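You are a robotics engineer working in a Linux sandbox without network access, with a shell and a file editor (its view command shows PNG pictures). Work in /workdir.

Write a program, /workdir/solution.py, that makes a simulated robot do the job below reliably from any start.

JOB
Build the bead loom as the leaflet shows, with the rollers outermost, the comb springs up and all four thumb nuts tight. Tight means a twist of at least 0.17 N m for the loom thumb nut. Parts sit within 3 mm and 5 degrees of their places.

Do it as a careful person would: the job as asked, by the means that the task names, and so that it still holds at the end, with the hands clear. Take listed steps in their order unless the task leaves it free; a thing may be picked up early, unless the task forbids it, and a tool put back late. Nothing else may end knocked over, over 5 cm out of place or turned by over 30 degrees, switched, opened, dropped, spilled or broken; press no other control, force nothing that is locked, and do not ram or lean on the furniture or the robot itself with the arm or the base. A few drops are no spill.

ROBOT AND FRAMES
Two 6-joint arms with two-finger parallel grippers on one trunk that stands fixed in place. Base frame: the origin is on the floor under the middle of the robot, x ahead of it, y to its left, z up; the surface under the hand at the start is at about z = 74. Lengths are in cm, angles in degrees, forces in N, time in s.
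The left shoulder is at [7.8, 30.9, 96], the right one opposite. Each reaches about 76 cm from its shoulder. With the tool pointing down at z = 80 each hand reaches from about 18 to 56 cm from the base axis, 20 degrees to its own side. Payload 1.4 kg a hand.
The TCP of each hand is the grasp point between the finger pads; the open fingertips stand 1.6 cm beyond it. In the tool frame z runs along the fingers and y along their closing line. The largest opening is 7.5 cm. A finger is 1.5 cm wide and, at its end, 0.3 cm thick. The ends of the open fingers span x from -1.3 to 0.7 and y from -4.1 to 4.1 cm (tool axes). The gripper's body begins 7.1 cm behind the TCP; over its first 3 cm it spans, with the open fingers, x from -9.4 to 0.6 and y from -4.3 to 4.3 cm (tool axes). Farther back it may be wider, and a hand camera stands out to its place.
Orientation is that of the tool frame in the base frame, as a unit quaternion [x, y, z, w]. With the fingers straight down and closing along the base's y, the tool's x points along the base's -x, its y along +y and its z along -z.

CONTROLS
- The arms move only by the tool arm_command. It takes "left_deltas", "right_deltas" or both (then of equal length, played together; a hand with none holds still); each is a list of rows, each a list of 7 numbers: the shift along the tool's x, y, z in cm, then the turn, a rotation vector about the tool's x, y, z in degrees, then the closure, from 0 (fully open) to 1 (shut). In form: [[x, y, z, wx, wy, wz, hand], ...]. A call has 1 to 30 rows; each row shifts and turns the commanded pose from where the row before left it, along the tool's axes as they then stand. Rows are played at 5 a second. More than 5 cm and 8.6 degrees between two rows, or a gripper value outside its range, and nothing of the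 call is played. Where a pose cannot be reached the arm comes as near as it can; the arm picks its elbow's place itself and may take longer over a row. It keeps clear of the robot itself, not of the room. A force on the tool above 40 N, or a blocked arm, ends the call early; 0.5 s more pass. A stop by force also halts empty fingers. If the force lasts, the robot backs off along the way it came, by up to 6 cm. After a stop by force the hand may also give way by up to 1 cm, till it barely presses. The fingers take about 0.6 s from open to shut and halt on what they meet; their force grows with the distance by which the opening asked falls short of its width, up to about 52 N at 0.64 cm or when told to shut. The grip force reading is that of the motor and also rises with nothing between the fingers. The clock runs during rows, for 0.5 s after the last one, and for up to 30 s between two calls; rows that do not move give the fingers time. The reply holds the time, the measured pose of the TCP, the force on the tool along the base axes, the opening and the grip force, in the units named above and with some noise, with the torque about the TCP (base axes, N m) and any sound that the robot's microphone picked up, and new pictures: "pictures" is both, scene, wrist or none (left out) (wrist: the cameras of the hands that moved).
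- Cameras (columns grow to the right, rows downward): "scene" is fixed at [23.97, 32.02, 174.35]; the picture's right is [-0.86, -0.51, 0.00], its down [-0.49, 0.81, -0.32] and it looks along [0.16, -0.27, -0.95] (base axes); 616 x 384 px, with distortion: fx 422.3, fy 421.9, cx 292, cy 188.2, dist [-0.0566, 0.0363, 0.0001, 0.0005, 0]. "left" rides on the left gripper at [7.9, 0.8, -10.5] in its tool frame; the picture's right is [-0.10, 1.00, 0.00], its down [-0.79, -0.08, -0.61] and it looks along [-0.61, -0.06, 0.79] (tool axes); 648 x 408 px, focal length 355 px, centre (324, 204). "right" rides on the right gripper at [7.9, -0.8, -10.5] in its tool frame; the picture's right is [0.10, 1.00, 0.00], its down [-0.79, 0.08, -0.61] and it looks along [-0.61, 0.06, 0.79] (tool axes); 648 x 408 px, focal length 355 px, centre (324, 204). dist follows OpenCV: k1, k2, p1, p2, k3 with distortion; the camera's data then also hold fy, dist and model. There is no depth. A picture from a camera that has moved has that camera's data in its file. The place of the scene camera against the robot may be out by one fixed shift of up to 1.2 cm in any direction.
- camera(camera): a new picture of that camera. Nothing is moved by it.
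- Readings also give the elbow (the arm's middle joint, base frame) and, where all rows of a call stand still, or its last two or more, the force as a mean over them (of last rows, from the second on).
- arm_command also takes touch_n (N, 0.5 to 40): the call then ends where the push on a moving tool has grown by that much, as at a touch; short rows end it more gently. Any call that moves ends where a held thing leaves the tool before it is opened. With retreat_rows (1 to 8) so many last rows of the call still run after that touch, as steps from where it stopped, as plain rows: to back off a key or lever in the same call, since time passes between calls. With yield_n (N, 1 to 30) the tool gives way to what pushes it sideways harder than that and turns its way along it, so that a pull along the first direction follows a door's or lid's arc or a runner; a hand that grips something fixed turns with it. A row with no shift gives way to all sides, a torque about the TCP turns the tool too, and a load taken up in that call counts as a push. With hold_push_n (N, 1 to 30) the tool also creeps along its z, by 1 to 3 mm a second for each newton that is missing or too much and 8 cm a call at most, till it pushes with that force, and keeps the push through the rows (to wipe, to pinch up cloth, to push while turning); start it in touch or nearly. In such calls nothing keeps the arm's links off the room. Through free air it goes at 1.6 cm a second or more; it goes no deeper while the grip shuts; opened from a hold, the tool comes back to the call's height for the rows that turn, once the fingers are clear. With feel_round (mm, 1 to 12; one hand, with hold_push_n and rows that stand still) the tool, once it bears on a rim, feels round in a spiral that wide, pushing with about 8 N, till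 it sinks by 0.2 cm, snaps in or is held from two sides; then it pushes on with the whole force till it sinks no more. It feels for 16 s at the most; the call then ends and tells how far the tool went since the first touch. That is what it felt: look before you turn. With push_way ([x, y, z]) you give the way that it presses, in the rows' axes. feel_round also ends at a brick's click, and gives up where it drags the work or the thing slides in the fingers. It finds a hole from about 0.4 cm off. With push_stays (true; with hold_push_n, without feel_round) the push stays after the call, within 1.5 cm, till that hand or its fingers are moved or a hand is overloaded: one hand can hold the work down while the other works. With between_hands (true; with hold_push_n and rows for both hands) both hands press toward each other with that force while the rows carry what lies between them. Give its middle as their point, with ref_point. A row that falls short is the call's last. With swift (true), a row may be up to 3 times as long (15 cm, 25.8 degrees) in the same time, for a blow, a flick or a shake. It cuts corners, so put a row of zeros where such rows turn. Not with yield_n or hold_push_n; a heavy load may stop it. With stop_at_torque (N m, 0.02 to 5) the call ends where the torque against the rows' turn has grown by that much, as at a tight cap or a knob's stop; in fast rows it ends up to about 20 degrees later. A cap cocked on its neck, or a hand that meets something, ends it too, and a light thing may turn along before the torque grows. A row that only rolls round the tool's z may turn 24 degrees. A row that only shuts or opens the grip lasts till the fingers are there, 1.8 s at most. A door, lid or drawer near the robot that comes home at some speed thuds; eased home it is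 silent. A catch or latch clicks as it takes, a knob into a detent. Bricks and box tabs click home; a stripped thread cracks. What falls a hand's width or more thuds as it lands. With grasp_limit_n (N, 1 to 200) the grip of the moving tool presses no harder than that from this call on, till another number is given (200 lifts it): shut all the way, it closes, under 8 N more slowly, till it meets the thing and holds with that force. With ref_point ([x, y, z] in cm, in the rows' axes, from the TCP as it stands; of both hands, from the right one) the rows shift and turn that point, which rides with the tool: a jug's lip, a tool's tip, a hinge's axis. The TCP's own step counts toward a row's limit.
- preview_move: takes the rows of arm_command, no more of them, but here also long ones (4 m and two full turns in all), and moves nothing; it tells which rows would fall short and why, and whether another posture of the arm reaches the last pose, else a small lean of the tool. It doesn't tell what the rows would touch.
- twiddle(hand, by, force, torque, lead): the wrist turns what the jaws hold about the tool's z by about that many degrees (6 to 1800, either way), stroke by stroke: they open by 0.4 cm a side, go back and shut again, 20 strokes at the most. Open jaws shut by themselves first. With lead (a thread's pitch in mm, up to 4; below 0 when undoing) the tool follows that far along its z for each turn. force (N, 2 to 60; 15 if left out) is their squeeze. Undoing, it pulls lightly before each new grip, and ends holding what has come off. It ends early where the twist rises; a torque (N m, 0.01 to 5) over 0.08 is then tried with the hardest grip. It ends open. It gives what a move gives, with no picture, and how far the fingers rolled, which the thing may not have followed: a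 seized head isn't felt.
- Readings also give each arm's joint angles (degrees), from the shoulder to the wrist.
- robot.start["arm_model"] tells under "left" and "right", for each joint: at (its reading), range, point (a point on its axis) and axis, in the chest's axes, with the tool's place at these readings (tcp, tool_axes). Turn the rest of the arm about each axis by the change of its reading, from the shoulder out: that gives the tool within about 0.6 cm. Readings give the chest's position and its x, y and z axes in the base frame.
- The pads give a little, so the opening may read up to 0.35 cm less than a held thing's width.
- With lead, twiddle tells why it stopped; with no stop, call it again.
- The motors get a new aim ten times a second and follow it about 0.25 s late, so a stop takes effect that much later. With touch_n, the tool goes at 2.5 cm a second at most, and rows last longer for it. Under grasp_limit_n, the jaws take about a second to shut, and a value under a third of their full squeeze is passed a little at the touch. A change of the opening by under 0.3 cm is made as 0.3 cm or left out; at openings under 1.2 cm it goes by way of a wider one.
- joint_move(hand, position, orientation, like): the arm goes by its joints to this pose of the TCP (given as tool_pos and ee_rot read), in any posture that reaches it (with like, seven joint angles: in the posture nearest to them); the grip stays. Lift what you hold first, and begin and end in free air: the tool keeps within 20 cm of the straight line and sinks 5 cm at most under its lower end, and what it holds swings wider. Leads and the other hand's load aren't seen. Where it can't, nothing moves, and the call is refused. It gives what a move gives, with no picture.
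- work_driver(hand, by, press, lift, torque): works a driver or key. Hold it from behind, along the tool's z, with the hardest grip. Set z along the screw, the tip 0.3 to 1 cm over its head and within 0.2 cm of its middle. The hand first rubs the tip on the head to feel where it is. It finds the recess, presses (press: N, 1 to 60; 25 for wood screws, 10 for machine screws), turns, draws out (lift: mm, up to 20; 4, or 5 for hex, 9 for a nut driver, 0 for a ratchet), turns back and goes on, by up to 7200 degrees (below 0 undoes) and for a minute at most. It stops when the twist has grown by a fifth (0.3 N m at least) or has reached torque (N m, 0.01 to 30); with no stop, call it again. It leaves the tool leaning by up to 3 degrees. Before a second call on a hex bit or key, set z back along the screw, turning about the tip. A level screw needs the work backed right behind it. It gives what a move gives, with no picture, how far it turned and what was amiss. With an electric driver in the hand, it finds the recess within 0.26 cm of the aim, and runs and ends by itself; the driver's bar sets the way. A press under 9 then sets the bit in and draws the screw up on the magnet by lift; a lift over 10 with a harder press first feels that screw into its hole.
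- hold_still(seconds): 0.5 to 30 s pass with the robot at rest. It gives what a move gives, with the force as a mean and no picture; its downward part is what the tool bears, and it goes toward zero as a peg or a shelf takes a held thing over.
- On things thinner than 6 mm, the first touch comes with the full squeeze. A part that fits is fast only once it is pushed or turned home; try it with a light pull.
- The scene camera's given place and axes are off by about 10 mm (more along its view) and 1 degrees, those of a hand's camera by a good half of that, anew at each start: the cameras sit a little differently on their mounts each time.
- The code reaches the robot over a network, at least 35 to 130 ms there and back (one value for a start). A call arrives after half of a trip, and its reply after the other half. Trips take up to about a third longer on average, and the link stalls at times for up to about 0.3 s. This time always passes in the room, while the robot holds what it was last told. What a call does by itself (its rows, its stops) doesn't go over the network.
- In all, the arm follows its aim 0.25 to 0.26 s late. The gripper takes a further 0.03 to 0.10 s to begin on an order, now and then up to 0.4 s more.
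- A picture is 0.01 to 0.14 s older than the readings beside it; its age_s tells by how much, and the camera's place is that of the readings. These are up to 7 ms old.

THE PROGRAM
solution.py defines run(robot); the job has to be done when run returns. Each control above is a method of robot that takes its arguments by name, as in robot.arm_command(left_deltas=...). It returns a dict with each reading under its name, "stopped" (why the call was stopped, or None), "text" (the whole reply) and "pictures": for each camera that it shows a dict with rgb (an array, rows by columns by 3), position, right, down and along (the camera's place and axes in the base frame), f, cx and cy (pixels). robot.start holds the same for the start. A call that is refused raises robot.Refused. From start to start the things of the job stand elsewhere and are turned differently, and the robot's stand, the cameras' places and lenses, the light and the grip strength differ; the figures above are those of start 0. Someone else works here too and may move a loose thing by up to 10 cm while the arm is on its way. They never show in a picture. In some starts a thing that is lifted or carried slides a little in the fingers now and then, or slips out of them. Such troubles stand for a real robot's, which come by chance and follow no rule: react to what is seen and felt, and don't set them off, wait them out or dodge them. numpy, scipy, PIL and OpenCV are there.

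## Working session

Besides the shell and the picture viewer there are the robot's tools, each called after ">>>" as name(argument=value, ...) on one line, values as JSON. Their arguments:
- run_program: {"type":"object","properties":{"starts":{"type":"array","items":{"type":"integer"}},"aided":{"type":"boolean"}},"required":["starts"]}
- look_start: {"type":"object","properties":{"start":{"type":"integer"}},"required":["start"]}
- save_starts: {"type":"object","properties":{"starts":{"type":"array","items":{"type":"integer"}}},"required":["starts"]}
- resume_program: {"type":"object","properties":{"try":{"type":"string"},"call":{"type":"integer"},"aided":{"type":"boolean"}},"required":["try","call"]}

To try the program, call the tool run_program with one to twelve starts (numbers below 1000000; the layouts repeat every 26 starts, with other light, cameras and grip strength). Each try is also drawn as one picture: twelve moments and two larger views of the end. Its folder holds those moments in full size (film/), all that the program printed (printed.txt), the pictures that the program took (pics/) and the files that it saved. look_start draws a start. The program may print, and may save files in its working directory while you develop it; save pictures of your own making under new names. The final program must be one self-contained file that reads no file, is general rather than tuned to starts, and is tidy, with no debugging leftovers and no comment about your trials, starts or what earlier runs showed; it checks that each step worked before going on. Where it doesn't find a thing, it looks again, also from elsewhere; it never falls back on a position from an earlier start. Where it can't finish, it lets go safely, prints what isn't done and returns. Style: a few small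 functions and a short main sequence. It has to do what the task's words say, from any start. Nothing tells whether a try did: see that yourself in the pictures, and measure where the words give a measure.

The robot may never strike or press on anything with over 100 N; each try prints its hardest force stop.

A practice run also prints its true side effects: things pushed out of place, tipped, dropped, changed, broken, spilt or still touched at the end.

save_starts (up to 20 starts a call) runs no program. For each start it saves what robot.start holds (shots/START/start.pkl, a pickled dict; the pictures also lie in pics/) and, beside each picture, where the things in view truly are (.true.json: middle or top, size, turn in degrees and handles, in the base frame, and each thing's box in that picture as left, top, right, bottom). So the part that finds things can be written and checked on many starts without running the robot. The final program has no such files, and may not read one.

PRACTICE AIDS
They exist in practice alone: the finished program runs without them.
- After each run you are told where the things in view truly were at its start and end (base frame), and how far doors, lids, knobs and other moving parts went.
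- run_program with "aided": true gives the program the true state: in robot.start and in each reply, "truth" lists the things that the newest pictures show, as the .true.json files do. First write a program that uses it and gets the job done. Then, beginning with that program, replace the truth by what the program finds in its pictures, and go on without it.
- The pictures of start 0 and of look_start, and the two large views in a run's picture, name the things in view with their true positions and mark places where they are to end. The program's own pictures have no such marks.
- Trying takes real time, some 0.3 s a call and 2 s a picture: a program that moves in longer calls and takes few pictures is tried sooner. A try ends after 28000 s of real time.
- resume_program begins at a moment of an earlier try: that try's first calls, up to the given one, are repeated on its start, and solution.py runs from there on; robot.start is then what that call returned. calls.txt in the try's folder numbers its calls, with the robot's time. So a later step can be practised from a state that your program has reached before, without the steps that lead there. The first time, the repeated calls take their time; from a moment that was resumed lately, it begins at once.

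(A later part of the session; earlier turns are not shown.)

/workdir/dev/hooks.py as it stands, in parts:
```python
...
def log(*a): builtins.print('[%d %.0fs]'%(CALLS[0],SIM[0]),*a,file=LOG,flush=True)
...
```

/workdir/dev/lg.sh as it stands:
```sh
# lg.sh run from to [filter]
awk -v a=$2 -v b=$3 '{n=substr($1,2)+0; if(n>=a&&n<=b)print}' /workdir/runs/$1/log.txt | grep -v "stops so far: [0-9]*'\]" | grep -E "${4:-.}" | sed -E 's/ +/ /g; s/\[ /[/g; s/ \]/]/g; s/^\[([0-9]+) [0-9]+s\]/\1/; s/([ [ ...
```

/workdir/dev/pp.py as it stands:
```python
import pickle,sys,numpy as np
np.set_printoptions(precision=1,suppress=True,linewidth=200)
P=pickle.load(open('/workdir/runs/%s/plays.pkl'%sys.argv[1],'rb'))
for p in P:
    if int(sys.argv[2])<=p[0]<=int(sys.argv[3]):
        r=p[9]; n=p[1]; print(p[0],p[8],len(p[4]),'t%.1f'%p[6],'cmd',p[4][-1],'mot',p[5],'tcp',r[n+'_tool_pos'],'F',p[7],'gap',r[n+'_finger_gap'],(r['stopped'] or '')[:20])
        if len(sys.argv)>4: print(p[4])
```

```bash
cd /workdir; cat > dev/tr.sh <<'E'
for d in runs/$1_*; do echo "== $d"; grep -E "PRINT|TEXT|Error" $d/log.txt | grep -vE "None \['stops so far: [0-9]*'\]|torque grew|PRINT.*(stopped in row)" | sed -E 's/; the commanded pose is now the measured one.*//; s/TEXT arm_command//; s/\(the readings are from after the stop\)//; s/^\[([0-9]+) [0-9]+s\]/\1/; s/PRINT //; s/hand out of reach, approached as far as the arm can//' | cut -c1-${W:-130} | head -${N:-9}; done
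E
bash dev/tr.sh 024
```

```text
== runs/024_start27
537 cap: the way is out of reach
546 cap: the cap lies otherwise than it seemed
647  stopped in row 4 (left hand): the force on the tool passed its limit at 40 N 
698  stopped in row 2 (left hand): the force on the tool passed its limit at 40 N 
757  stopped in row 9 (right hand): the held thing left the tool
758 TEXT joint_move None ['heard: thud, thud']
1346  stopped in row 10 (left hand): the held thing left the tool
1492 thumb nut: no loose thumb nut is to be seen
1627 thumb nut: no loose thumb nut is to be seen
== runs/024_start29
163  None ["left : row 22 (row 22: the arm would meet the robot's body; short by 0.1 cm and 4.0 degrees)"]
491  None ["left : row 20 (row 20: the arm would meet the robot's body; short by 0.2 cm and 5.0 degrees)"]
492 cap: the arm falls short
562  None ["left : row 20 (row 20: the arm would meet the robot's body; short by 0.2 cm and 5.0 degrees)"]
563 cap: the arm falls short
598  None ["left : row 21 (row 21: the arm would meet the robot's body; short by 0.2 cm and 4.0 degrees)"]
599 cap: the arm falls short
709  None ["left : row 20 (row 20: the arm would meet the robot's body; short by 0.2 cm and 5.0 degrees)"]
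710 cap: the arm falls short
== runs/024_start30
1263  stopped in row 5 (right hand): the held thing left the tool
1443 The loom is built.
== runs/024_start32
910 thumb nut: the thumb nut is not where it was
1182 The loom is built.
== runs/024_start33
560 cap: the cap lies otherwise than it seemed
636 cap: the cap is not where it was
830 thumb nut: the thumb nut does not show on its stud
840 thumb nut: the thumb nut does not show on its stud
1252  stopped in row 11 (left hand): the held thing left the tool
1437 The loom is built.
== runs/024_start35
531  stopped in row 3 (left hand): the force on the tool passed its limit at 40 N 
650 cap: the fingers do not get round the cap
660 cap: the cap is not where it was
730 cap: the fingers do not get round the cap
751  stopped in row 2 (right hand): the force on the tool passed its limit at 40 N 
1425 The loom is built.
== runs/024_start36
647 cap: the cap lies otherwise than it seemed
689 cap: the cap is not where it was
1393 The loom is built.
== runs/024_start38
555  stopped in row 2 (left hand): the force on the tool passed its limit at 40 N 
704 cap: the fingers do not get round the cap
794 thumb nut: the thumb nut does not show on its stud
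804 thumb nut: the thumb nut does not show on its stud
814 thumb nut: the thumb nut does not show on its stud
824 thumb nut: the thumb nut does not show on its stud
834 thumb nut: the thumb nut does not show on its stud
844 thumb nut: the thumb nut does not show on its stud
854 thumb nut: the thumb nut does not show on its stud
== runs/024_start40
564 cap: the cap is not where it was
719 cap: the cap lies otherwise than it seemed
1389 The loom is built.
== runs/024_start41
845  stopped in row 10 (left hand): the held thing left the tool
1326 The loom is built.
== runs/024_start42
460  stopped in row 2 (left hand): the force on the tool passed its limit at 40 N 
508 cap: the way is out of reach
555 cap: the arm does not follow
1036  stopped in row 10 (left hand): the held thing left the tool
1230 The loom is built.
== runs/024_start45
467 comb bar: the comb bar does not sit right
523  stopped in row 27 (right hand): the force on the tool passed its limit at 40 N 
532 comb bar: the way is out of reach
686 cap: the way is out of reach
710 cap: the fingers do not get round the cap
754 cap: the cap is not where it was
1142 thumb nut: the thumb nut is not where it was
1599  stopped in row 13 (left hand): the held thing left the tool
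1613 The loom is built.
```

```bash
cd /workdir; for x in 27:647 27:698 35:531 35:751 38:555 42:460 45:523; do s=${x%:*}; c=${x#*:}; echo "== $x"; W=140 bash dev/lg.sh 024_start$s $((c-40)) $c " plan " | tail -1; W=130 bash dev/lg.sh 024_start$s $((c-4)) $c " h |TAKE|LOWER" | tail -4; python3 dev/pp.py 024_start$s $c $((c+1)) | head -1 | cut -c1-150; done
```

```text
== 27:647
636 plan cap left seat 2 cost 4.7 w 2.3 pick [57.48 -3.55 76.] [.19 -.46 -.86] put z [-.03 -.5 -.87]
648 pulse 2 t1201.0 cmd [-30.4  70.2  40.   38.8 -13.1 -32.7] mot [-30.6  72.2  41.3  39.3 -13.8 -33.1] tcp [56.57, -1.75, 76.61] F [-1.0, 0.8, 0.7] g
== 27:698
689 plan cap left seat 3 cost .2 w 2.3 pick [60.29 21.42 75.94] [-. -. -1.] put z [. . -1.]
699 pulse 2 t1292.0 cmd [ -12.7   65.4   52.8   57.7    3.5 -103.5] mot [ -12.9   66.4   52.5   58.6    3.  -103.5] tcp [58.4, 23.29, 76.25] F [-0.2, 
== 35:531
521 plan cap left seat 1 cost 2.9 w 2.3 pick [57.96 26.6 76.14] [.19 .17 -.97] put z [. -.26 -.97]
532 pulse 2 t971.6 cmd [-2.4 80.3 18.  70.5  9.1 43. ] mot [-2.6 82.1 20.6 70.1  8.6 42.8] tcp [59.11, 27.15, 75.55] F [4.0, 0.1, 8.6] gap 3.83 
== 35:751
735 plan cap right seat 2 cost 9.0 w 6.8 pick [60.33 .85 75.92] [.61 -.04 -.8] put z [.61 -. -.79]
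752 pulse 2 t1320.0 cmd [ 33.   77.7  31.5  33.5 -20.1 -34.5] mot [ 32.8  77.6  30.2  35.4 -20.5 -34.9] tcp [61.96, 2.0, 78.66] F [-4.4, -3.5, 1.1] ga
== 38:555
546 plan cap left seat 1 cost 1.9 w 2.3 pick [54.81 25.6 75.93] [-.06 -.12 -.99] put z [-. .13 -.99]
556 pulse 2 t997.3 cmd [  -8.7   75.6   32.6   76.7   -7.6 -107.5] mot [  -8.8   75.5   34.3   76.4   -8.1 -108. ] tcp [57.03, 23.89, 75.48] F [-0.8, 
== 42:460
450 plan cap left seat 1 cost .1 w 2.3 pick [53. 49.37 75.95] [. -. -1.] put z [-. . -1.]
461 pulse 2 t877.8 cmd [ 20.6  64.4  54.3  56.5   0.1 -90.3] mot [ 20.4  65.6  53.7  58.   -0.5 -90.9] tcp [52.81, 51.95, 76.07] F [-2.8, -0.9, 0.3] g
== 45:523
520 plan comb bar right seat 0 cost 9.9 w 1.2 pick [66.49 -20.47 76.04] [.41 .28 -.87] put z [.39 -.31 -.87]
520 TAKE
524 follow 26 t894.0 cmd [ 7.9 73.4 33.8 40.8 14.9 19. ] mot [ 8.1 71.3 32.6 41.5 14.9 18.9] tcp [67.29, -18.37, 82.37] F [-2.7, 0.0, -1.0] gap 5.39 
```

```bash
cd /workdir && wc -l src/*.py && cat src/e_arm.py
```

```text
  165 src/a_geometry.py
  118 src/b_parts.py
  242 src/c_vision.py
   85 src/d_hand.py
  328 src/e_arm.py
  213 src/f_plan.py
  303 src/g_bench.py
  374 src/h_skills.py
 1828 total
# ---------------------------------------------------------------- the arms

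DOWN = turn(Y, 180)
WRIST = shift(4.4, 0, 16.63)
LINKS = np.array([26.4, 25.224, 7.4])
ELBOW_BEND = 13.76
LOWEST = np.array([-140, -60, 24, -86, -86, -116.0])
HIGHEST = np.array([140, 110, 165, 86, 86, 116.0])
STIFFNESS = np.array([80, 80, 80, 10, 10, 10.0])            # N m for each radian that a joint trails its command
FRICTION = np.array([0.45, 0.6, 0.47, 1.04, 1.1, 0.85])     # how far a moving joint trails its command,
DRAG = np.array([0, 0.81, 0.59, 0.18, 0, 0])                # and how much farther for its burden
SAG = np.array([0, 0.41, -0.12, 0.44, -0.24, 0])            # how far its burden bends a joint beyond its reading
DROOP = np.array([0.05, 0.38, 0.22, 0.05, 0, -0.05])        # how far a free joint rests beyond its command
PLAY = np.array([0.14, 0.06, 0.03, 0.08, 0.11, 0.09])       # how far a link trails its motor ...
PLAY_LAG = np.array([0.12, 1.6, 0.95, 0.35, 0.35, 0.3])     # ... once the motor trails its command by this much
PRELOAD = np.array([0.22, 0, 0, -0.55, 0.6, 0.45])          # too little to move a joint, enough to take up its play
KICK = np.array([1.3, 0.35, 0.56, 1.75, 1.65, 1.25])        # the least pulse that moves a joint without burden,
KICK_GAIN = np.array([0.55, 0.5, 0.6, 0.42, 0.38, 0.42])    # its step for each degree more,
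KICK_SCATTER = np.array([0.15, 0.15, 0.25, 0.12, 0.08, 0.08])   # and how much such steps vary
MOST_LAG = 8.0
FLEX = 0.025                                                # cm that the links give for each newton
JOINT_SETS = np.array(list(itertools.product((0, 1), repeat=6)))[1:]
NUDGES = np.vstack([np.zeros(6), np.eye(6) * 0.01])
FOLDED = np.array([25, -2, 96, 76, 0, 0.0])
SAFE_HEIGHT = TABLE + 12.5
DOUBT = np.array([3.0] * 3 + [4.0] * 3 + [3.0] * 3 + [0.8] * 2 + [0.08] * 3 + [0.3] * 3)


class Trouble(Exception):
    """A step did not work out and has to be planned anew."""


def pointing(yaw, pitch=0.0, roll=0.0):
    """The tool's orientation, its fingers leaning forward by the pitch."""
    return turn(Z, yaw) @ turn(Y, -np.asarray(pitch)) @ turn(X, roll) @ DOWN


def link_angles(q):
    return np.radians(np.cumsum(q[..., 1:4], -1) - [0, ELBOW_BEND, 0])


def wrist_turn(q):
    return turn(Y, q[..., 1:4].sum(-1) - 180) @ turn(X, q[..., 4]) @ turn(Z, q[..., 5]) @ DOWN


def forward(q):
    """The tool's pose relative to the shoulder for joint angles."""
    links = link_angles(q)
    return turn(Z, q[..., 0]) @ shift(2 + np.sin(links) @ LINKS, 0, np.cos(links) @ LINKS) @ wrist_turn(q) @ WRIST


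def inverse(pose):
    """Joint angles for a pose relative to the shoulder; NaN where it is out of reach."""
    x, y, z = np.moveaxis(spot(pose @ inv(WRIST)), -1, 0)
    swing = np.degrees(np.arctan2(y, x))
    m = turn(Z, -swing) @ pose @ DOWN
    lean = np.arctan2(m[..., 0, 2], m[..., 2, 2]) + np.pi
    out, up = np.hypot(x, y) - 2 - LINKS[2] * np.sin(lean), z - LINKS[2] * np.cos(lean)
    cosine = (out ** 2 + up ** 2 - LINKS[0] ** 2 - LINKS[1] ** 2) / (2 * LINKS[0] * LINKS[1])
    elbow = np.arccos(np.where(abs(cosine) <= 1, cosine, np.nan))
    shoulder = np.arctan2(out, up) - np.arctan2(LINKS[1] * np.sin(elbow), LINKS[0] + LINKS[1] * np.cos(elbow))
    rest = [shoulder, elbow, lean - shoulder - elbow, -np.arcsin(np.clip(m[..., 1, 2], -1, 1)), np.arctan2(m[..., 1, 0], m[..., 1, 1])]
    return np.stack([swing, *np.degrees(rest)], -1) + [0, 0, ELBOW_BEND, -ELBOW_BEND, 0, 0]


def burden(q):
    """A measure of how hard the arm's own weight turns each joint."""
    upper, fore, last = np.moveaxis(np.sin(link_angles(q)), -1, 0)
    hand = wrist_turn(q)[..., :3, :3] @ [-0.22, 0, 1]
    outer, none = last + hand[..., 0], 0 * last
    return np.stack([none, upper + 0.7 * fore + 0.2 * outer, fore + 0.3 * outer, outer, hand[..., 1], none], -1)


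def friction(q):
    return FRICTION + DRAG * abs(burden(q))


def lead(q, change, share):
    """How far the command has to be ahead of the joints for them to make such a change."""
    return (share * friction(q) + PLAY) * np.sign(change) * (abs(change) > 0.06) - DROOP


def joint_room(q):
    """Distance to the nearest joint limit, of which a straight elbow is the worst; negative beyond it or out of reach."""
    return np.nan_to_num(np.minimum((q - LOWEST) / [1, 1, 2.5, 1, 1, 1], HIGHEST - q).min(-1), nan=-99)


def eased(start, end, count):
    share = np.arange(1, count + 1) / count
    return start + (0.5 * share + 0.5 * share ** 2 * (3 - 2 * share))[:, None] * (end - start)


class Arm:
    """One arm. Poses are true ones: the readings corrected by what the camera has shown."""

    def __init__(self, robot, name):
        self.robot, self.name, self.side = robot, name, 1 if name == "left" else -1
        self.shoulder = shift(6, 30 * self.side, 96)
        self.errors = np.zeros(len(DOUBT))
        self.mount = shift(7.94, 0.77 * self.side, -10.48) @ turn(Z, 5.6 * self.side) @ turn(Y, -37.7) @ turn(Z, 90)
        self.mat = np.log([94.0, 114.0, 92.0])
        self.closure, self.load, self.kicks = 0.0, None, np.array([KICK, KICK])
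        self.read(robot.start)
        self.command, self.unsynced = self.motors.copy(), 0

    def read(self, reply):
        """Takes in a reply; the rounded joint readings are sharpened by the tool's pose."""
        a = reply[self.name + "_joint angles"]
        q = np.array([-self.side * a[0], a[1], a[3], a[4], self.side * (a[5] - 90), self.side * a[6]])
        pose = shift(*reply[self.name + "_tool_pos"])
        pose[:3, :3] = Rotation.from_quat(reply[self.name + "_ee_rot"]).as_matrix()
        misses = untwist(inv(pose) @ self.shoulder @ forward(q + NUDGES)) / np.repeat([0.008, 0.035], 3)
        slopes = np.vstack([(misses[1:] - misses[0]).T / 0.01, np.eye(6) / 0.03])
        self.motors = q - np.linalg.lstsq(slopes, np.r_[misses[0], np.zeros(6)], rcond=None)[0]
        self.gap, self.reply = reply[self.name + "_finger_gap"], reply

    @property
    def angles(self):
        return self.motors - PLAY * np.clip((self.command - self.motors + DROOP) / PLAY_LAG, -1, 1)

    @property
    def tool(self):
        return self.pose_at(self.angles)

    def pose_at(self, angles, errors=None):
        e = self.errors if errors is None else errors
        return self.shoulder @ twist(np.r_[e[6:11], 0]) @ forward(angles + SAG * burden(angles) + e[:6]) @ twist(e[11:])

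    def angles_for(self, pose):
        e = self.errors
        q = inverse(inv(self.shoulder @ twist(np.r_[e[6:11], 0])) @ pose @ inv(twist(e[11:]))) - e[:6]
        return q - SAG * burden(q)

    def resync(self):
        """Sets the commanded pose outright to where the arm stands, since it drifts from the sum of many rows."""
        q = np.clip(self.motors - DROOP, LOWEST, HIGHEST)
        pose = self.shoulder @ forward(q)
        with contextlib.suppress(self.robot.Refused):
            self.read(self.robot.joint_move(hand=self.name, position=spot(pose).tolist(),
                                            orientation=Rotation.from_matrix(pose[:3, :3]).as_quat().tolist()))
            self.command, self.unsynced = q, 0

    def play(self, commands, closures=None, **options):
        """Runs through commanded joint angles, one to a row. Returns why the robot stopped, if it did."""
        closures = np.broadcast_to(self.closure if closures is None else closures, len(commands))
        rows, ends = [], [self.command]
        for command, closure in zip(np.clip(commands, LOWEST - 2, HIGHEST + 2), closures):
            for parts in itertools.count(1):
                path = np.linspace(ends[-1], command, parts + 1)
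                steps = untwist(inv(forward(path[:-1])) @ forward(path[1:]))
                if max(norm(steps[:, :3], axis=1).max() / 4.9, norm(steps[:, 3:], axis=1).max() / 8.5) < 1 + 2 * ("swift" in options):
                    break
            rows += [[*map(float, step), float(closure)] for step in steps]
            ends += list(path[1:])
        for first in range(0, len(rows), 30):
            batch = rows[first:first + 30]
            self.read(self.robot.arm_command(**{self.name + "_deltas": batch}, **options))
            self.command, self.closure, self.unsynced = ends[first + len(batch)], batch[-1][6], self.unsynced + 1
            stopped = self.reply["stopped"]
            if stopped or "out of reach" in self.reply["text"]:
                self.command = self.motors - DROOP
                self.resync()
                return stopped or ("the arm falls short" if abs(ends[-1] - self.motors).max() > 4 else None)
        return None

    def commands_for(self, path, force=0.0):
        """Commands that take the joints along a path: they lead by the friction, and make the tool bear down with that force."""
        path = np.vstack([[self.angles] * 3, path, [path[-1]] * 2])
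        changes = np.where(np.ptp(path, axis=0) > 0.1, path[3:] - path[:-3], 0)
        leads = lead(path[3:], 20 * changes, 0.9) + self.bearing(path[3:], force, FINGERTIPS)
        return np.vstack([self.angles + leads[0], path[3:] + leads])

    def follow(self, path, **options):
        self.check(self.play(self.commands_for(path), **options))

    def glide(self, goal, step=1.0):
        """Moves the tool straight to a pose, by about that many cm a row."""
        way = untwist(inv(self.tool) @ goal)
        count = int(max(norm(way[:3]) / step, norm(way[3:]) / (3 * step))) + 1
        path = self.angles_for(self.tool @ twist(eased(np.zeros(6), way, count)))
        if joint_room(path).min() < -1.5:
            raise Trouble("the way is out of reach")
        self.follow(path)

    def misses(self, goal, point, within, above):
        """The tool's errors, in tolerances, as it stands and with each joint nudged.

        Sideways they count from the line along which the shoulder alone would lower the point to its goal.
        """
        poses, goal = self.pose_at(self.angles + NUDGES) @ shift(*point), goal @ shift(*point)
        misses = np.c_[spot(goal) - spot(poses), untwist(goal @ inv(poses))[:, 3:]]
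        fall = misses[2, :3] - misses[0, :3]
        misses[:, :2] -= misses[:, 2:3] * fall[:2] / fall[2]
        tolerances = np.r_[within, within, max(0.15, 0.55 * above), np.array([1.1, 1.1, 0.7]) * (0.8 + 5 * within)]
        return (misses + [0, 0, above, 0, 0, 0]) / tolerances

    def settle(self, goal, point=(0, 0, 0), within=0.05, above=0.0, tries=12):
        """Pulses the joints till a point of the tool is at its goal, or that far above it. Returns the pulses it took."""
        for count in range(tries):
            misses = self.misses(goal, point, within, above)
            if max(norm(misses[0, :2]), abs(misses[0, 2:]).max()) < 1:
                return count
            slopes = (misses[0] - misses[1:]).T / 0.01 * JOINT_SETS[:, None]
            effort = np.eye(6) * (0.3 + 0.004 * (slopes ** 2).sum(1, keepdims=True))
            changes = np.linalg.solve(slopes.transpose(0, 2, 1) @ slopes + effort, (misses[0] @ slopes)[..., None])
            left = misses[0] - (slopes @ changes)[..., 0]
            costs = (left ** 2).sum(1) + (changes * (effort @ changes)).sum((1, 2)) + 0.15 * ((slopes * KICK_SCATTER) ** 2).sum((1, 2))
            change = changes[costs.argmin(), :, 0]
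            self.pulse(change / max(1, abs(change).max() / 1.1))
        return tries

    def pulse(self, change):
        """Makes a small change of the joints against their friction, and learns how hard each has to be kicked."""
        start, way = self.angles, np.sign(change) * (abs(change) > 0.02)
        sides = (way > 0).astype(int), np.arange(6)
        kick = np.where(way != 0, way * (self.kicks[sides] + 2 * (friction(start) - FRICTION)) + change / KICK_GAIN, PRELOAD)
        self.check(self.play(start - DROOP + [kick, PRELOAD + 0.7 * change]))
        short = way * (change - (self.angles - start)) / KICK_GAIN
        self.kicks[sides] = np.clip(self.kicks[sides] + np.clip(0.6 * short, -0.3, 0.3), KICK - 0.7, KICK + 1.0)

    def sink(self, depth):
        """Lowers the tool, or lifts it, by the shoulder alone, while friction holds the other joints."""
        drop = (self.tool - self.pose_at(self.angles + np.eye(6)[1]))[Z, 3]
        command = self.angles + PRELOAD - DROOP
        self.check(self.play([command + np.eye(6)[1] * (np.sign(depth) * friction(command) + depth / drop * share) for share in (0, 0.5, 1, 1)]))

    def bearing(self, angles, force, point):
        """The lag of the joints that makes a point of the tool press down with that force."""
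        heights = spot(self.pose_at(angles[..., None, :] + NUDGES) @ shift(*point))[..., Z]
        lag = np.degrees(force * np.degrees(heights[..., :1] - heights[..., 1:]) / STIFFNESS)
        return lag / np.maximum(1, abs(lag).max(-1, keepdims=True) / MOST_LAG)

    def bear(self, force, point):
        """Presses a point of the tool down where it stands."""
        command = self.angles - DROOP + np.eye(6)[1] * friction(self.angles) + self.bearing(self.angles, force, point)
        self.check(self.play([(self.command + command) / 2, command, command]))

    def press(self, goal, force, point):
        """Takes a short step down to a pose, and bears on with that force."""
        angles = self.angles_for(goal)
        way = self.angles_for(shift(z=-1) @ goal) - angles
        command = angles + lead(angles, way, 0.7) + self.bearing(angles, force, point)
        self.check(self.play([(self.command + command) / 2, command, command]))

    def screw(self, point, turns, **options):
        """Turns the tool clockwise about a point's plumb line, a row to each angle, bearing down a little.

        Returns the twist that it meets in the end, or NaN if the twist has stopped it or made the pads slip.
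        """
        path = self.angles_for(about(shift(*point), turn(Z, -turns)) @ self.tool)
        path = path[np.cumprod(joint_room(path) > -1) > 0]
        if not len(path):
            raise Trouble("the hand can turn no farther")
        stopped = self.play(self.commands_for(path, 3.0), **options)
        if stopped and ("torque" in stopped or "held thing" in stopped):
            return np.nan
        self.check(stopped)
        return self.reply[self.name + "_wrist_torque"][Z]

    def rest(self, **options):
        self.play([self.angles + PRELOAD - DROOP] * 2, **options)

    def set_gap(self, gap, **options):
        """Lets the joints come to rest and moves the fingers."""
        self.play([self.angles + PRELOAD - DROOP] * 4, np.repeat([self.closure, np.clip(1 - gap / OPEN, 0, 1)], 2), **options)

    def points(self):
        """The hand and its load as points in the tool's frame."""
        load = [] if self.load is None else [carry(self.load.held, self.load.kind.shape.corners)]
        return np.vstack([hand_points(self.gap), *load])

    def way_out(self, angles, points):
        """Joint angles from these on up, till the hand is above everything on the table."""
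        tool = self.pose_at(angles)
        rise = max(SAFE_HEIGHT - carry(tool, points)[:, Z].min(), 0)
        path = self.angles_for(shift(z=np.linspace(0, rise, 2 + int(rise / 1.8))[1:]) @ tool)
        return np.vstack([angles, path[np.cumprod(joint_room(path) > 0) > 0]])

    def rise(self):
        if len(path := self.way_out(self.angles, self.points())[1:]):
            self.follow(path)

    def travel(self, goal, bodies):
        """Goes up, across and down to a pose, drawing the arm in on the way if it has to."""
        points, end = self.points(), self.angles_for(goal)
        if joint_room(end) < -1.5:
            raise Trouble("the pose is out of reach")
        near = norm(spot(goal) - spot(self.tool)) < 6 and abs(end - self.angles).max() < 25
        if near and clearance(carry(self.pose_at(eased(self.angles, end, 6)), points), bodies).min() > 0.8:
            path = eased(self.angles, end, 4)
        else:
            up, down = self.way_out(self.angles, points), self.way_out(end, points)[::-1]
            middle = (up[-1] + down[0]) / 2
            ways = [self.across([up[-1], middle * (1 - pull) + pull * np.r_[middle[0], FOLDED[1:4], middle[4:]], down[0]], points)
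                    for pull in (0, 0.4, 0.8)]
            across = max(ways, key=lambda way: clearance(carry(self.pose_at(way), points), bodies, 2.0).min().round(1))
            path = np.vstack([up[1:], across, down[1:]])
        self.follow(path)
        if abs(self.command - self.motors).max() > 5:
            raise Trouble("the arm does not follow")

    def across(self, stations, points):
        first, middle, last = stations
        count = 2 + int(max((abs(last - first) / [3.5, 4, 6, 6, 6, 6]).max(), norm(middle - (first + last) / 2) / 3))
        share = eased(np.zeros(1), np.ones(1), count)
        path = first + share * (last - first) + 4 * share * (1 - share) * (middle - (first + last) / 2)
        path = np.vstack([first, path])
        for _ in range(3):
            poses = self.pose_at(path)
            lack = np.maximum(SAFE_HEIGHT - carry(poses, points)[..., Z].min(1), 0)
            path[:, 1] -= np.degrees(lack / norm(spot(poses) - spot(self.shoulder), axis=1))
        return path

    def check(self, stopped):
        if stopped:
            raise Trouble(stopped)

    def look(self):
        """Lets the joints come to rest and takes a picture."""
        if self.unsynced > 12 or abs(self.command - self.motors).max() > 3.5:
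            self.resync()
        self.rest(pictures="wrist")
        pictures = self.reply.get("pictures") or self.robot.camera(camera=self.name)["pictures"]
        view = View(pictures[self.name], self.tool @ self.mount, hand_bodies(self.tool, self.gap), self.mat)
        self.mat = view.mat
        return view
```

```bash
cd /workdir && cat src/h_skills.py
```

```text
# ---------------------------------------------------------------- taking and putting

IN_HAND = [(0.04, 0.03, 0.04, 0.4, 0.3, 0.4), (0.2, 0.05, 0.2, 0.7, 0.7, 0.7), (0.3, 0.05, 0.3, 1, 4, 1), (1, 0.1, 1, 2, 18, 2)]
ON_LOOM = [(0.08, 0.08, 0.5, 2.0, 2.0, 2.0), (0.5, 0.5, 0.8, 6.0, 6.0, 8.0)]
LIGHT_GRIP, FULL_GRIP = 25, 200
SNUG, FREE, TIGHT = 0.1, 0.16, 0.33     # N m: the rise that ends a stroke, and what the wrist reads at a free and at a tight nut
STUD_TIP = 0.58             # how far above its seat a nut lies on the tip of its stud
AIMS = [(0, 0), (0.12, 0), (-0.12, 0), (0, 0), (0.22, 0), (-0.22, 0), (0, 0.08), (0, -0.08)]   # along the line of sight, and across


def locate_load(arm, view, spreads=IN_HAND):
    """Finds anew how the hand holds its part."""
    part = arm.load
    if arm.gap < part.width - 0.6:
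        raise Trouble(f"the {part.kind.name} has slipped out")
    match = view.locate_within(part.kind.shape, part.kind.colour, arm.tool @ part.held, spreads, axes=arm.tool)
    if match.good:
        part.held = inv(arm.tool) @ match.pose
    part.pose = arm.tool @ part.held


def take(bench, transfer):
    """Picks up the part, correcting the way down by what the hand's camera shows."""
    arm, part, kind = transfer.arm, transfer.part, transfer.part.kind
    hold, gap = inv(part.pose) @ transfer.pick, transfer.gap
    entry = carry(part.pose, kind.shape.core)[:, Z].max() + 0.15 - carry(transfer.pick, hand_points(gap))[:, Z].min()
    margin = min((gap - transfer.width) / 2, MARGIN)

    def sight():
        planned = part.pose
        if not bench.locate_part(arm.look(), part, *LYING).good:
            bench.forget(part)
            raise Trouble(f"the {kind.name} is not where it was")
        change = untwist(inv(planned) @ part.pose)
        if norm(change[:3]) > 1.5 or norm(change[3:]) > 10:
            raise Trouble(f"the {kind.name} lies otherwise than it seemed")
        return part.pose @ hold

    bench.use(arm)
    arm.set_gap(gap)
    arm.travel(raised(transfer.pick, HOVER), bench.bodies())
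    arm.glide(raised(sight(), entry + 0.6), 0.5)
    pick = sight()
    arm.settle(raised(pick, entry), FINGERTIPS, margin / 3, 0.4, 6)
    if margin < 0.5:
        arm.sink(1.0)
    arm.glide(pick, 0.4)
    arm.settle(pick, within=0.14, tries=7)
    if norm(spot(arm.tool) - spot(pick)) > 0.5:
        raise Trouble(f"the fingers do not get round the {kind.name}")
    arm.set_gap(0, grasp_limit_n=FULL_GRIP)
    if not -0.5 < arm.gap - transfer.width < 0.25:
        raise Trouble(f"the fingers missed the {kind.name}")
    held = inv(arm.tool) @ pick @ transfer.held
    arm.load, part.width, part.held = part, arm.gap, shift(y=-carry(held, kind.shape.centre)[0, Y]) @ held
    arm.glide(shift(z=2.5) @ arm.tool, 0.5)
    locate_load(arm, arm.look(), IN_HAND[1:])


def height_over(arm, goal):
    return (arm.tool @ arm.load.held)[Z, 3] - goal[Z, 3]


def foot_of(arm):
    """The lowest point of the load's middle line, in the tool's frame."""
    part = arm.load
    pose = arm.tool @ part.held
    return carry(inv(arm.tool), np.r_[spot(pose)[:2], carry(pose, part.kind.shape.corners)[:, Z].min()])[0]


def lower(arm, goal, entry, push, floor=-1.0):
    """From just above its entry, lowers the load till it is at the floor or goes no further under that push."""
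    foot, force = foot_of(arm), 2
    arm.sink(height_over(arm, goal) - entry + 0.35)
    while force <= push and (height := height_over(arm, goal)) > floor + 0.15:
        inside = height + FLEX * force < entry - 0.2
        if inside:
            arm.press(shift(z=max(height - 0.6, floor, -0.3)) @ goal @ inv(arm.load.held), force, foot)
        elif force < 10:
            arm.bear(force, foot)
        force += 6 if height_over(arm, goal) > height - 0.12 else 0


def sight_seat(bench, arm, seat):
    """Finds the load in the hand and the loom in a new picture. Returns the load's pose in that seat."""
    view = arm.look()
    locate_load(arm, view)
    return arm.load.kind.nearest_alike(bench.locate_loom(view, arm.load.body) @ seat, arm.load.pose)


def is_fast(bench, arm):
    """Tries the nut in the hand with a light pull: it is fast if the cap under it comes along."""
    nut = arm.load
    cap = min((part for part in bench.parts if part.kind is CAPS), key=lambda part: norm(spot(part.pose) - spot(nut.pose)))

    def heights():
        match = arm.look().locate(CAP, CAPS.colour, cap.pose, (0.05, 0.05, 0.5, 1, 1, 1), [(NUT, arm.tool @ nut.held)])
        return np.array([match.pose[Z, 3], (arm.tool @ nut.held)[Z, 3]])

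    before = heights()
    for _ in range(4):
        if (rise := (arm.tool @ nut.held)[Z, 3] - before[1]) < 0.3:
            arm.sink(rise - 0.45)
    cap_rise, nut_rise = heights() - before
    return cap_rise > 0.4 * nut_rise or nut_rise < 0.2


def start_thread(bench, arm):
    """Gives a nut that rests on its stud a first turn. If it has not caught, it is turned back and lifted."""
    start = arm.tool
    arm.screw(spot(start @ arm.load.held), np.arange(5, FIRST_TURN + 1, 5), stop_at_torque=SNUG)
    if is_fast(bench, arm):
        arm.sink(0.4)
        arm.bear(6, foot_of(arm))
        return True
    arm.glide(shift(z=0.5) @ start)
    return False


def insert(bench, arm, seat):
    """Brings the load down into its seat on the loom; where it sticks, it is lifted and aimed a little differently."""
    part, kind = arm.load, arm.load.kind
    sight = functools.partial(sight_seat, bench, arm, seat)

    def enter(entry, floor):
        goal = sight()
        for along, across in AIMS:
            x, y = unit(spot(goal)[:2] - spot(arm.tool @ arm.mount)[:2])
            aim = shift(along * x - across * y, along * y + across * x, entry)
            for within in kind.within * np.linspace(1, 2, 7):
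                if arm.settle(aim @ goal @ inv(part.held), foot_of(arm), within, 0.4, 8) == 0:
                    break
                goal = sight()
            lower(arm, goal, entry, kind.push, floor)
            low_enough = max(kind.drop + 0.25 * (height_over(arm, goal) < 0.15), floor + 0.3)
            goal = sight()
            if start_thread(bench, arm) if kind is NUTS else height_over(arm, goal) < low_enough:
                return
            arm.sink(height_over(arm, goal) - entry - 0.55)
            goal = sight()
        raise Trouble(f"the {kind.name} does not go into its place")

    goal = bench.base @ seat
    for _ in range(3):
        arm.travel(shift(z=min(kind.entries[0] + 2, HOVER)) @ goal @ inv(part.held), bench.bodies())
        goal = sight()
        if norm(spot(goal)[:2] - spot(part.pose)[:2]) < 1.2:
            break
    arm.glide(shift(z=kind.entries[0] + 0.55) @ goal @ inv(part.held), 0.4)
    for entry, following in zip(kind.entries, [*kind.entries[1:], -1.4]):
        enter(entry, following + 0.4)


def let_go(arm):
    """Opens the fingers a little and draws the hand off."""
    part = arm.load
    arm.set_gap(approach_gap(part.width))
    part.pose, part.held, arm.load = arm.tool @ part.held, None, None
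    arm.glide(raised(arm.tool, 3.0), 0.5)


def set_down(bench, arm, pose):
    """Sets the load down on a free top."""
    part = arm.load
    arm.travel(shift(z=2.0) @ pose @ inv(part.held), bench.bodies())
    locate_load(arm, arm.look())
    arm.glide(shift(z=0.8) @ pose @ inv(part.held), 0.4)
    arm.settle(pose @ inv(part.held), foot_of(arm), 0.2, 0.6, 4)
    lower(arm, pose, 0.5, 2)
    let_go(arm)


def lay_down(bench):
    """The last resort for a load that has no proper place: it is lowered onto the mat before the base."""
    arm = bench.working
    lowest = carry(arm.tool, arm.points())[:, Z].min()
    place = spot(bench.base @ shift(-11.5, 0, 3))
    arm.travel(shift(*place - np.r_[spot(arm.tool)[:2], lowest]) @ arm.tool, bench.bodies())
    arm.sink(2.8)
    let_go(arm)


def seat_error(bench, part, seat):
    """How far, as shift and turn, the part is from that seat, as seen from the side."""
    for yaw in (0, 40, -40, 70, -70):
        view = bench.view_from(bench.working, spot(bench.base @ part.kind.seats[seat]), yaw, 22, 0, 25)
        if view:
            goal = part.pose = bench.locate_loom(view) @ part.kind.seats[seat]
            if bench.locate_part(view, part, *ON_LOOM).edges > 0.7 and (part.kind is not CHEEKS or part.proof > 0.05):
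                return untwist(inv(goal) @ part.pose)
    bench.forget(part)
    raise Trouble(f"the {part.kind.name} is not in its place")


def release(bench, arm, seat):
    """Lets go of the load in that seat, and checks by the camera that it stays there."""
    part = arm.load
    let_go(arm)
    part.proof = 0.0
    error = seat_error(bench, part, seat)
    if norm(error[:2]) > 0.25 or abs(error[Z]) > part.kind.proud or norm(error[3:]) > 4:
        raise Trouble(f"the {part.kind.name} does not sit right")
    part.seat, part.pose, bench.troubles = seat, bench.base @ part.kind.seats[seat], 0


def put(bench, transfer):
    """Fits the held part in its seat."""
    insert(bench, transfer.arm, inv(bench.base) @ transfer.goal)
    release(bench, transfer.arm, transfer.seat)


def twist_home(arm, point):
    """Turns a snug nut on in small, growing steps. True once it resists firmly, False if it proves to run free."""
    twists, step = [], 2.5
    for firm in np.linspace(TIGHT, 0.8 * TIGHT, 12):
        twists.append(np.nan_to_num(arm.screw(point, np.array([0.5, 1]) * step)))
        step += 0.6 * (twists[-1] < TIGHT)
        if len(twists) > 2 and max(twists[-3:]) < FREE:
            return False
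        if len(twists) > 2 and np.median(twists[-3:]) > firm:
            return True
    return False


def swing_back(arm, holds):
    """Takes the open fingers back over the top of the nut, to the first hold of the stroke."""
    reached = norm(untwist(inv(arm.tool) @ holds)[:, 3:], axis=1).argmin()
    back = np.r_[reached, reached, np.arange(reached, 0, -2), 0, 0, 0, 0, 0]
    lifts = np.r_[0.7, np.full(len(back) - 4, 1.4), 0.9, 0.4, 0]
    arm.follow(arm.angles_for(shift(z=lifts) @ holds[back]), swift=True)


def tighten(bench, nut):
    """Runs a nut down its stud in strokes with a light grip, and makes it tight with the full grip."""
    arm, holds = plan_stroke(bench, nut)
    gap, snug = approach_gap(NUTS.widths[0]), False

    def sight():
        view = arm.look()
        seat = bench.locate_loom(view) @ NUTS.seats[nut.seat]
        nut.pose = seat @ shift(z=np.clip(nut.pose[Z, 3] - seat[Z, 3], 0, STUD_TIP))
        if not bench.locate_part(view, nut, ON_LOOM[0]).good:
            raise Trouble("the thumb nut does not show on its stud")
        height = np.clip(nut.pose[Z, 3] - seat[Z, 3], 0, STUD_TIP)
        return seat @ shift(z=height), height

    bench.use(arm)
    arm.set_gap(gap)
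    arm.travel(raised(bench.base @ NUTS.seats[nut.seat] @ holds[0], 2.5), bench.bodies())
    arm.glide(sight()[0] @ holds[0], 0.4)
    for _ in range(int(10 * 360 / STROKE_STEP / len(holds)) + 3):
        place, height = sight()
        arm.settle(place @ holds[0], FINGERTIPS, 0.15, tries=4)
        arm.set_gap(0, grasp_limit_n=FULL_GRIP if snug else LIGHT_GRIP)
        if abs(arm.gap - NUTS.widths[0]) > 0.5:
            raise Trouble("the fingers missed the thumb nut")
        if snug:
            nut.tight, snug = twist_home(arm, spot(place)) and height < 0.3, False
        else:
            snug = not arm.screw(spot(place), np.arange(2, len(holds), 2) * STROKE_STEP, stop_at_torque=SNUG, swift=True) < FREE
        arm.set_gap(gap)
        if nut.tight:
            arm.glide(raised(arm.tool, 2.0), 0.5)
            bench.troubles = 0
            return
        swing_back(arm, place @ holds)
    raise Trouble("the thumb nut does not get tight")


def seat_under(bench, kind, pose):
    """The free seat into which a part in that pose has found its way, if any."""
    for seat in bench.free_seats(kind):
        miss = spot(pose) - spot(bench.base @ kind.seats[seat])
        if norm(miss[:2]) < 0.4 and miss[Z] < kind.entries[-1] - 0.25:
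            return seat
    return None


def recover(bench):
    """After trouble: leaves the working hand empty and up, and finds again what has gone astray."""
    arm = bench.working
    part = arm.load
    arm.resync()
    if part is None:
        arm.set_gap(approach_gap(arm.gap) if arm.closure == 1 else arm.gap)
    elif (seat := seat_under(bench, part.kind, arm.tool @ part.held)) is not None:
        release(bench, arm, seat)
    elif arm.gap < part.width - 0.6:
        part.pose, arm.load = arm.tool @ part.held, None
        bench.forget(part)
    arm.rise()
    bench.find_loom()
    if arm.load:
        set_down(bench, arm, plan_set_down(bench, arm))
        arm.rise()
    for nut in bench.slack_nuts():
        seat_error(bench, nut, nut.seat)


def fit_one(bench, kind):
    """Moves a loose part to its seat, or to where it can be held better."""
    if bench.lost_at is not None or not bench.loose(kind):
        bench.survey()
    transfer = plan_next(bench, kind)
    take(bench, transfer)
    if transfer.seat is None:
        set_down(bench, transfer.arm, transfer.goal)
        transfer.arm.rise()
    else:
        put(bench, transfer)


def fit_all(bench, kind):
    """Fits every part of a kind; whatever goes wrong is cleared up and planned anew. True if all are in."""
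    troubled = False
    for _ in range(2 * len(kind.seats) + 16):
        try:
            if troubled:
                recover(bench)
            troubled = False
            if bench.slack_nuts():
                tighten(bench, bench.slack_nuts()[0])
            elif bench.free_seats(kind):
                fit_one(bench, kind)
            else:
                return True
        except (Trouble, bench.robot.Refused) as trouble:
            print(f"{kind.name}: {trouble}")
            troubled, bench.troubles = True, bench.troubles + 1
    return False


# ---------------------------------------------------------------- the job

def get_ready(bench):
    """Calibrates both arms and looks over the table. True if that has worked."""
    steps = [functools.partial(bench.park, bench.arms[1])]
    steps += [functools.partial(bench.calibrate, arm) for arm in bench.arms] + [bench.survey]
    for _ in range(4):
        try:
            for arm in bench.arms:
                arm.resync()
            while steps:
                steps[0]()
                steps.pop(0)
            return True
        except (Trouble, bench.robot.Refused) as trouble:
            print(f"getting ready: {trouble}")
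    return False


def finish(bench):
    """Leaves both hands empty and clear of the work, and tells what is not done."""
    for arm in bench.arms:
        for step in [recover] * 2 + [lay_down]:
            with contextlib.suppress(Trouble, bench.robot.Refused):
                if arm.load:
                    step(bench)
        with contextlib.suppress(Trouble, bench.robot.Refused):
            if arm is bench.working:
                arm.set_gap(approach_gap(arm.gap) if arm.closure == 1 else arm.gap)
                bench.park(arm)
    undone = [f"{len(bench.free_seats(kind))} x {kind.name} not fitted" for kind in KINDS if bench.free_seats(kind)]
    undone += ["a thumb nut is not tight"] * len(bench.slack_nuts())
    print("Not done: " + ", ".join(undone) if undone else "The loom is built.")


def run(robot):
    bench = Bench(robot)
    if get_ready(bench):
        for kind in KINDS:
            if not fit_all(bench, kind):
                break
    finish(bench)
```

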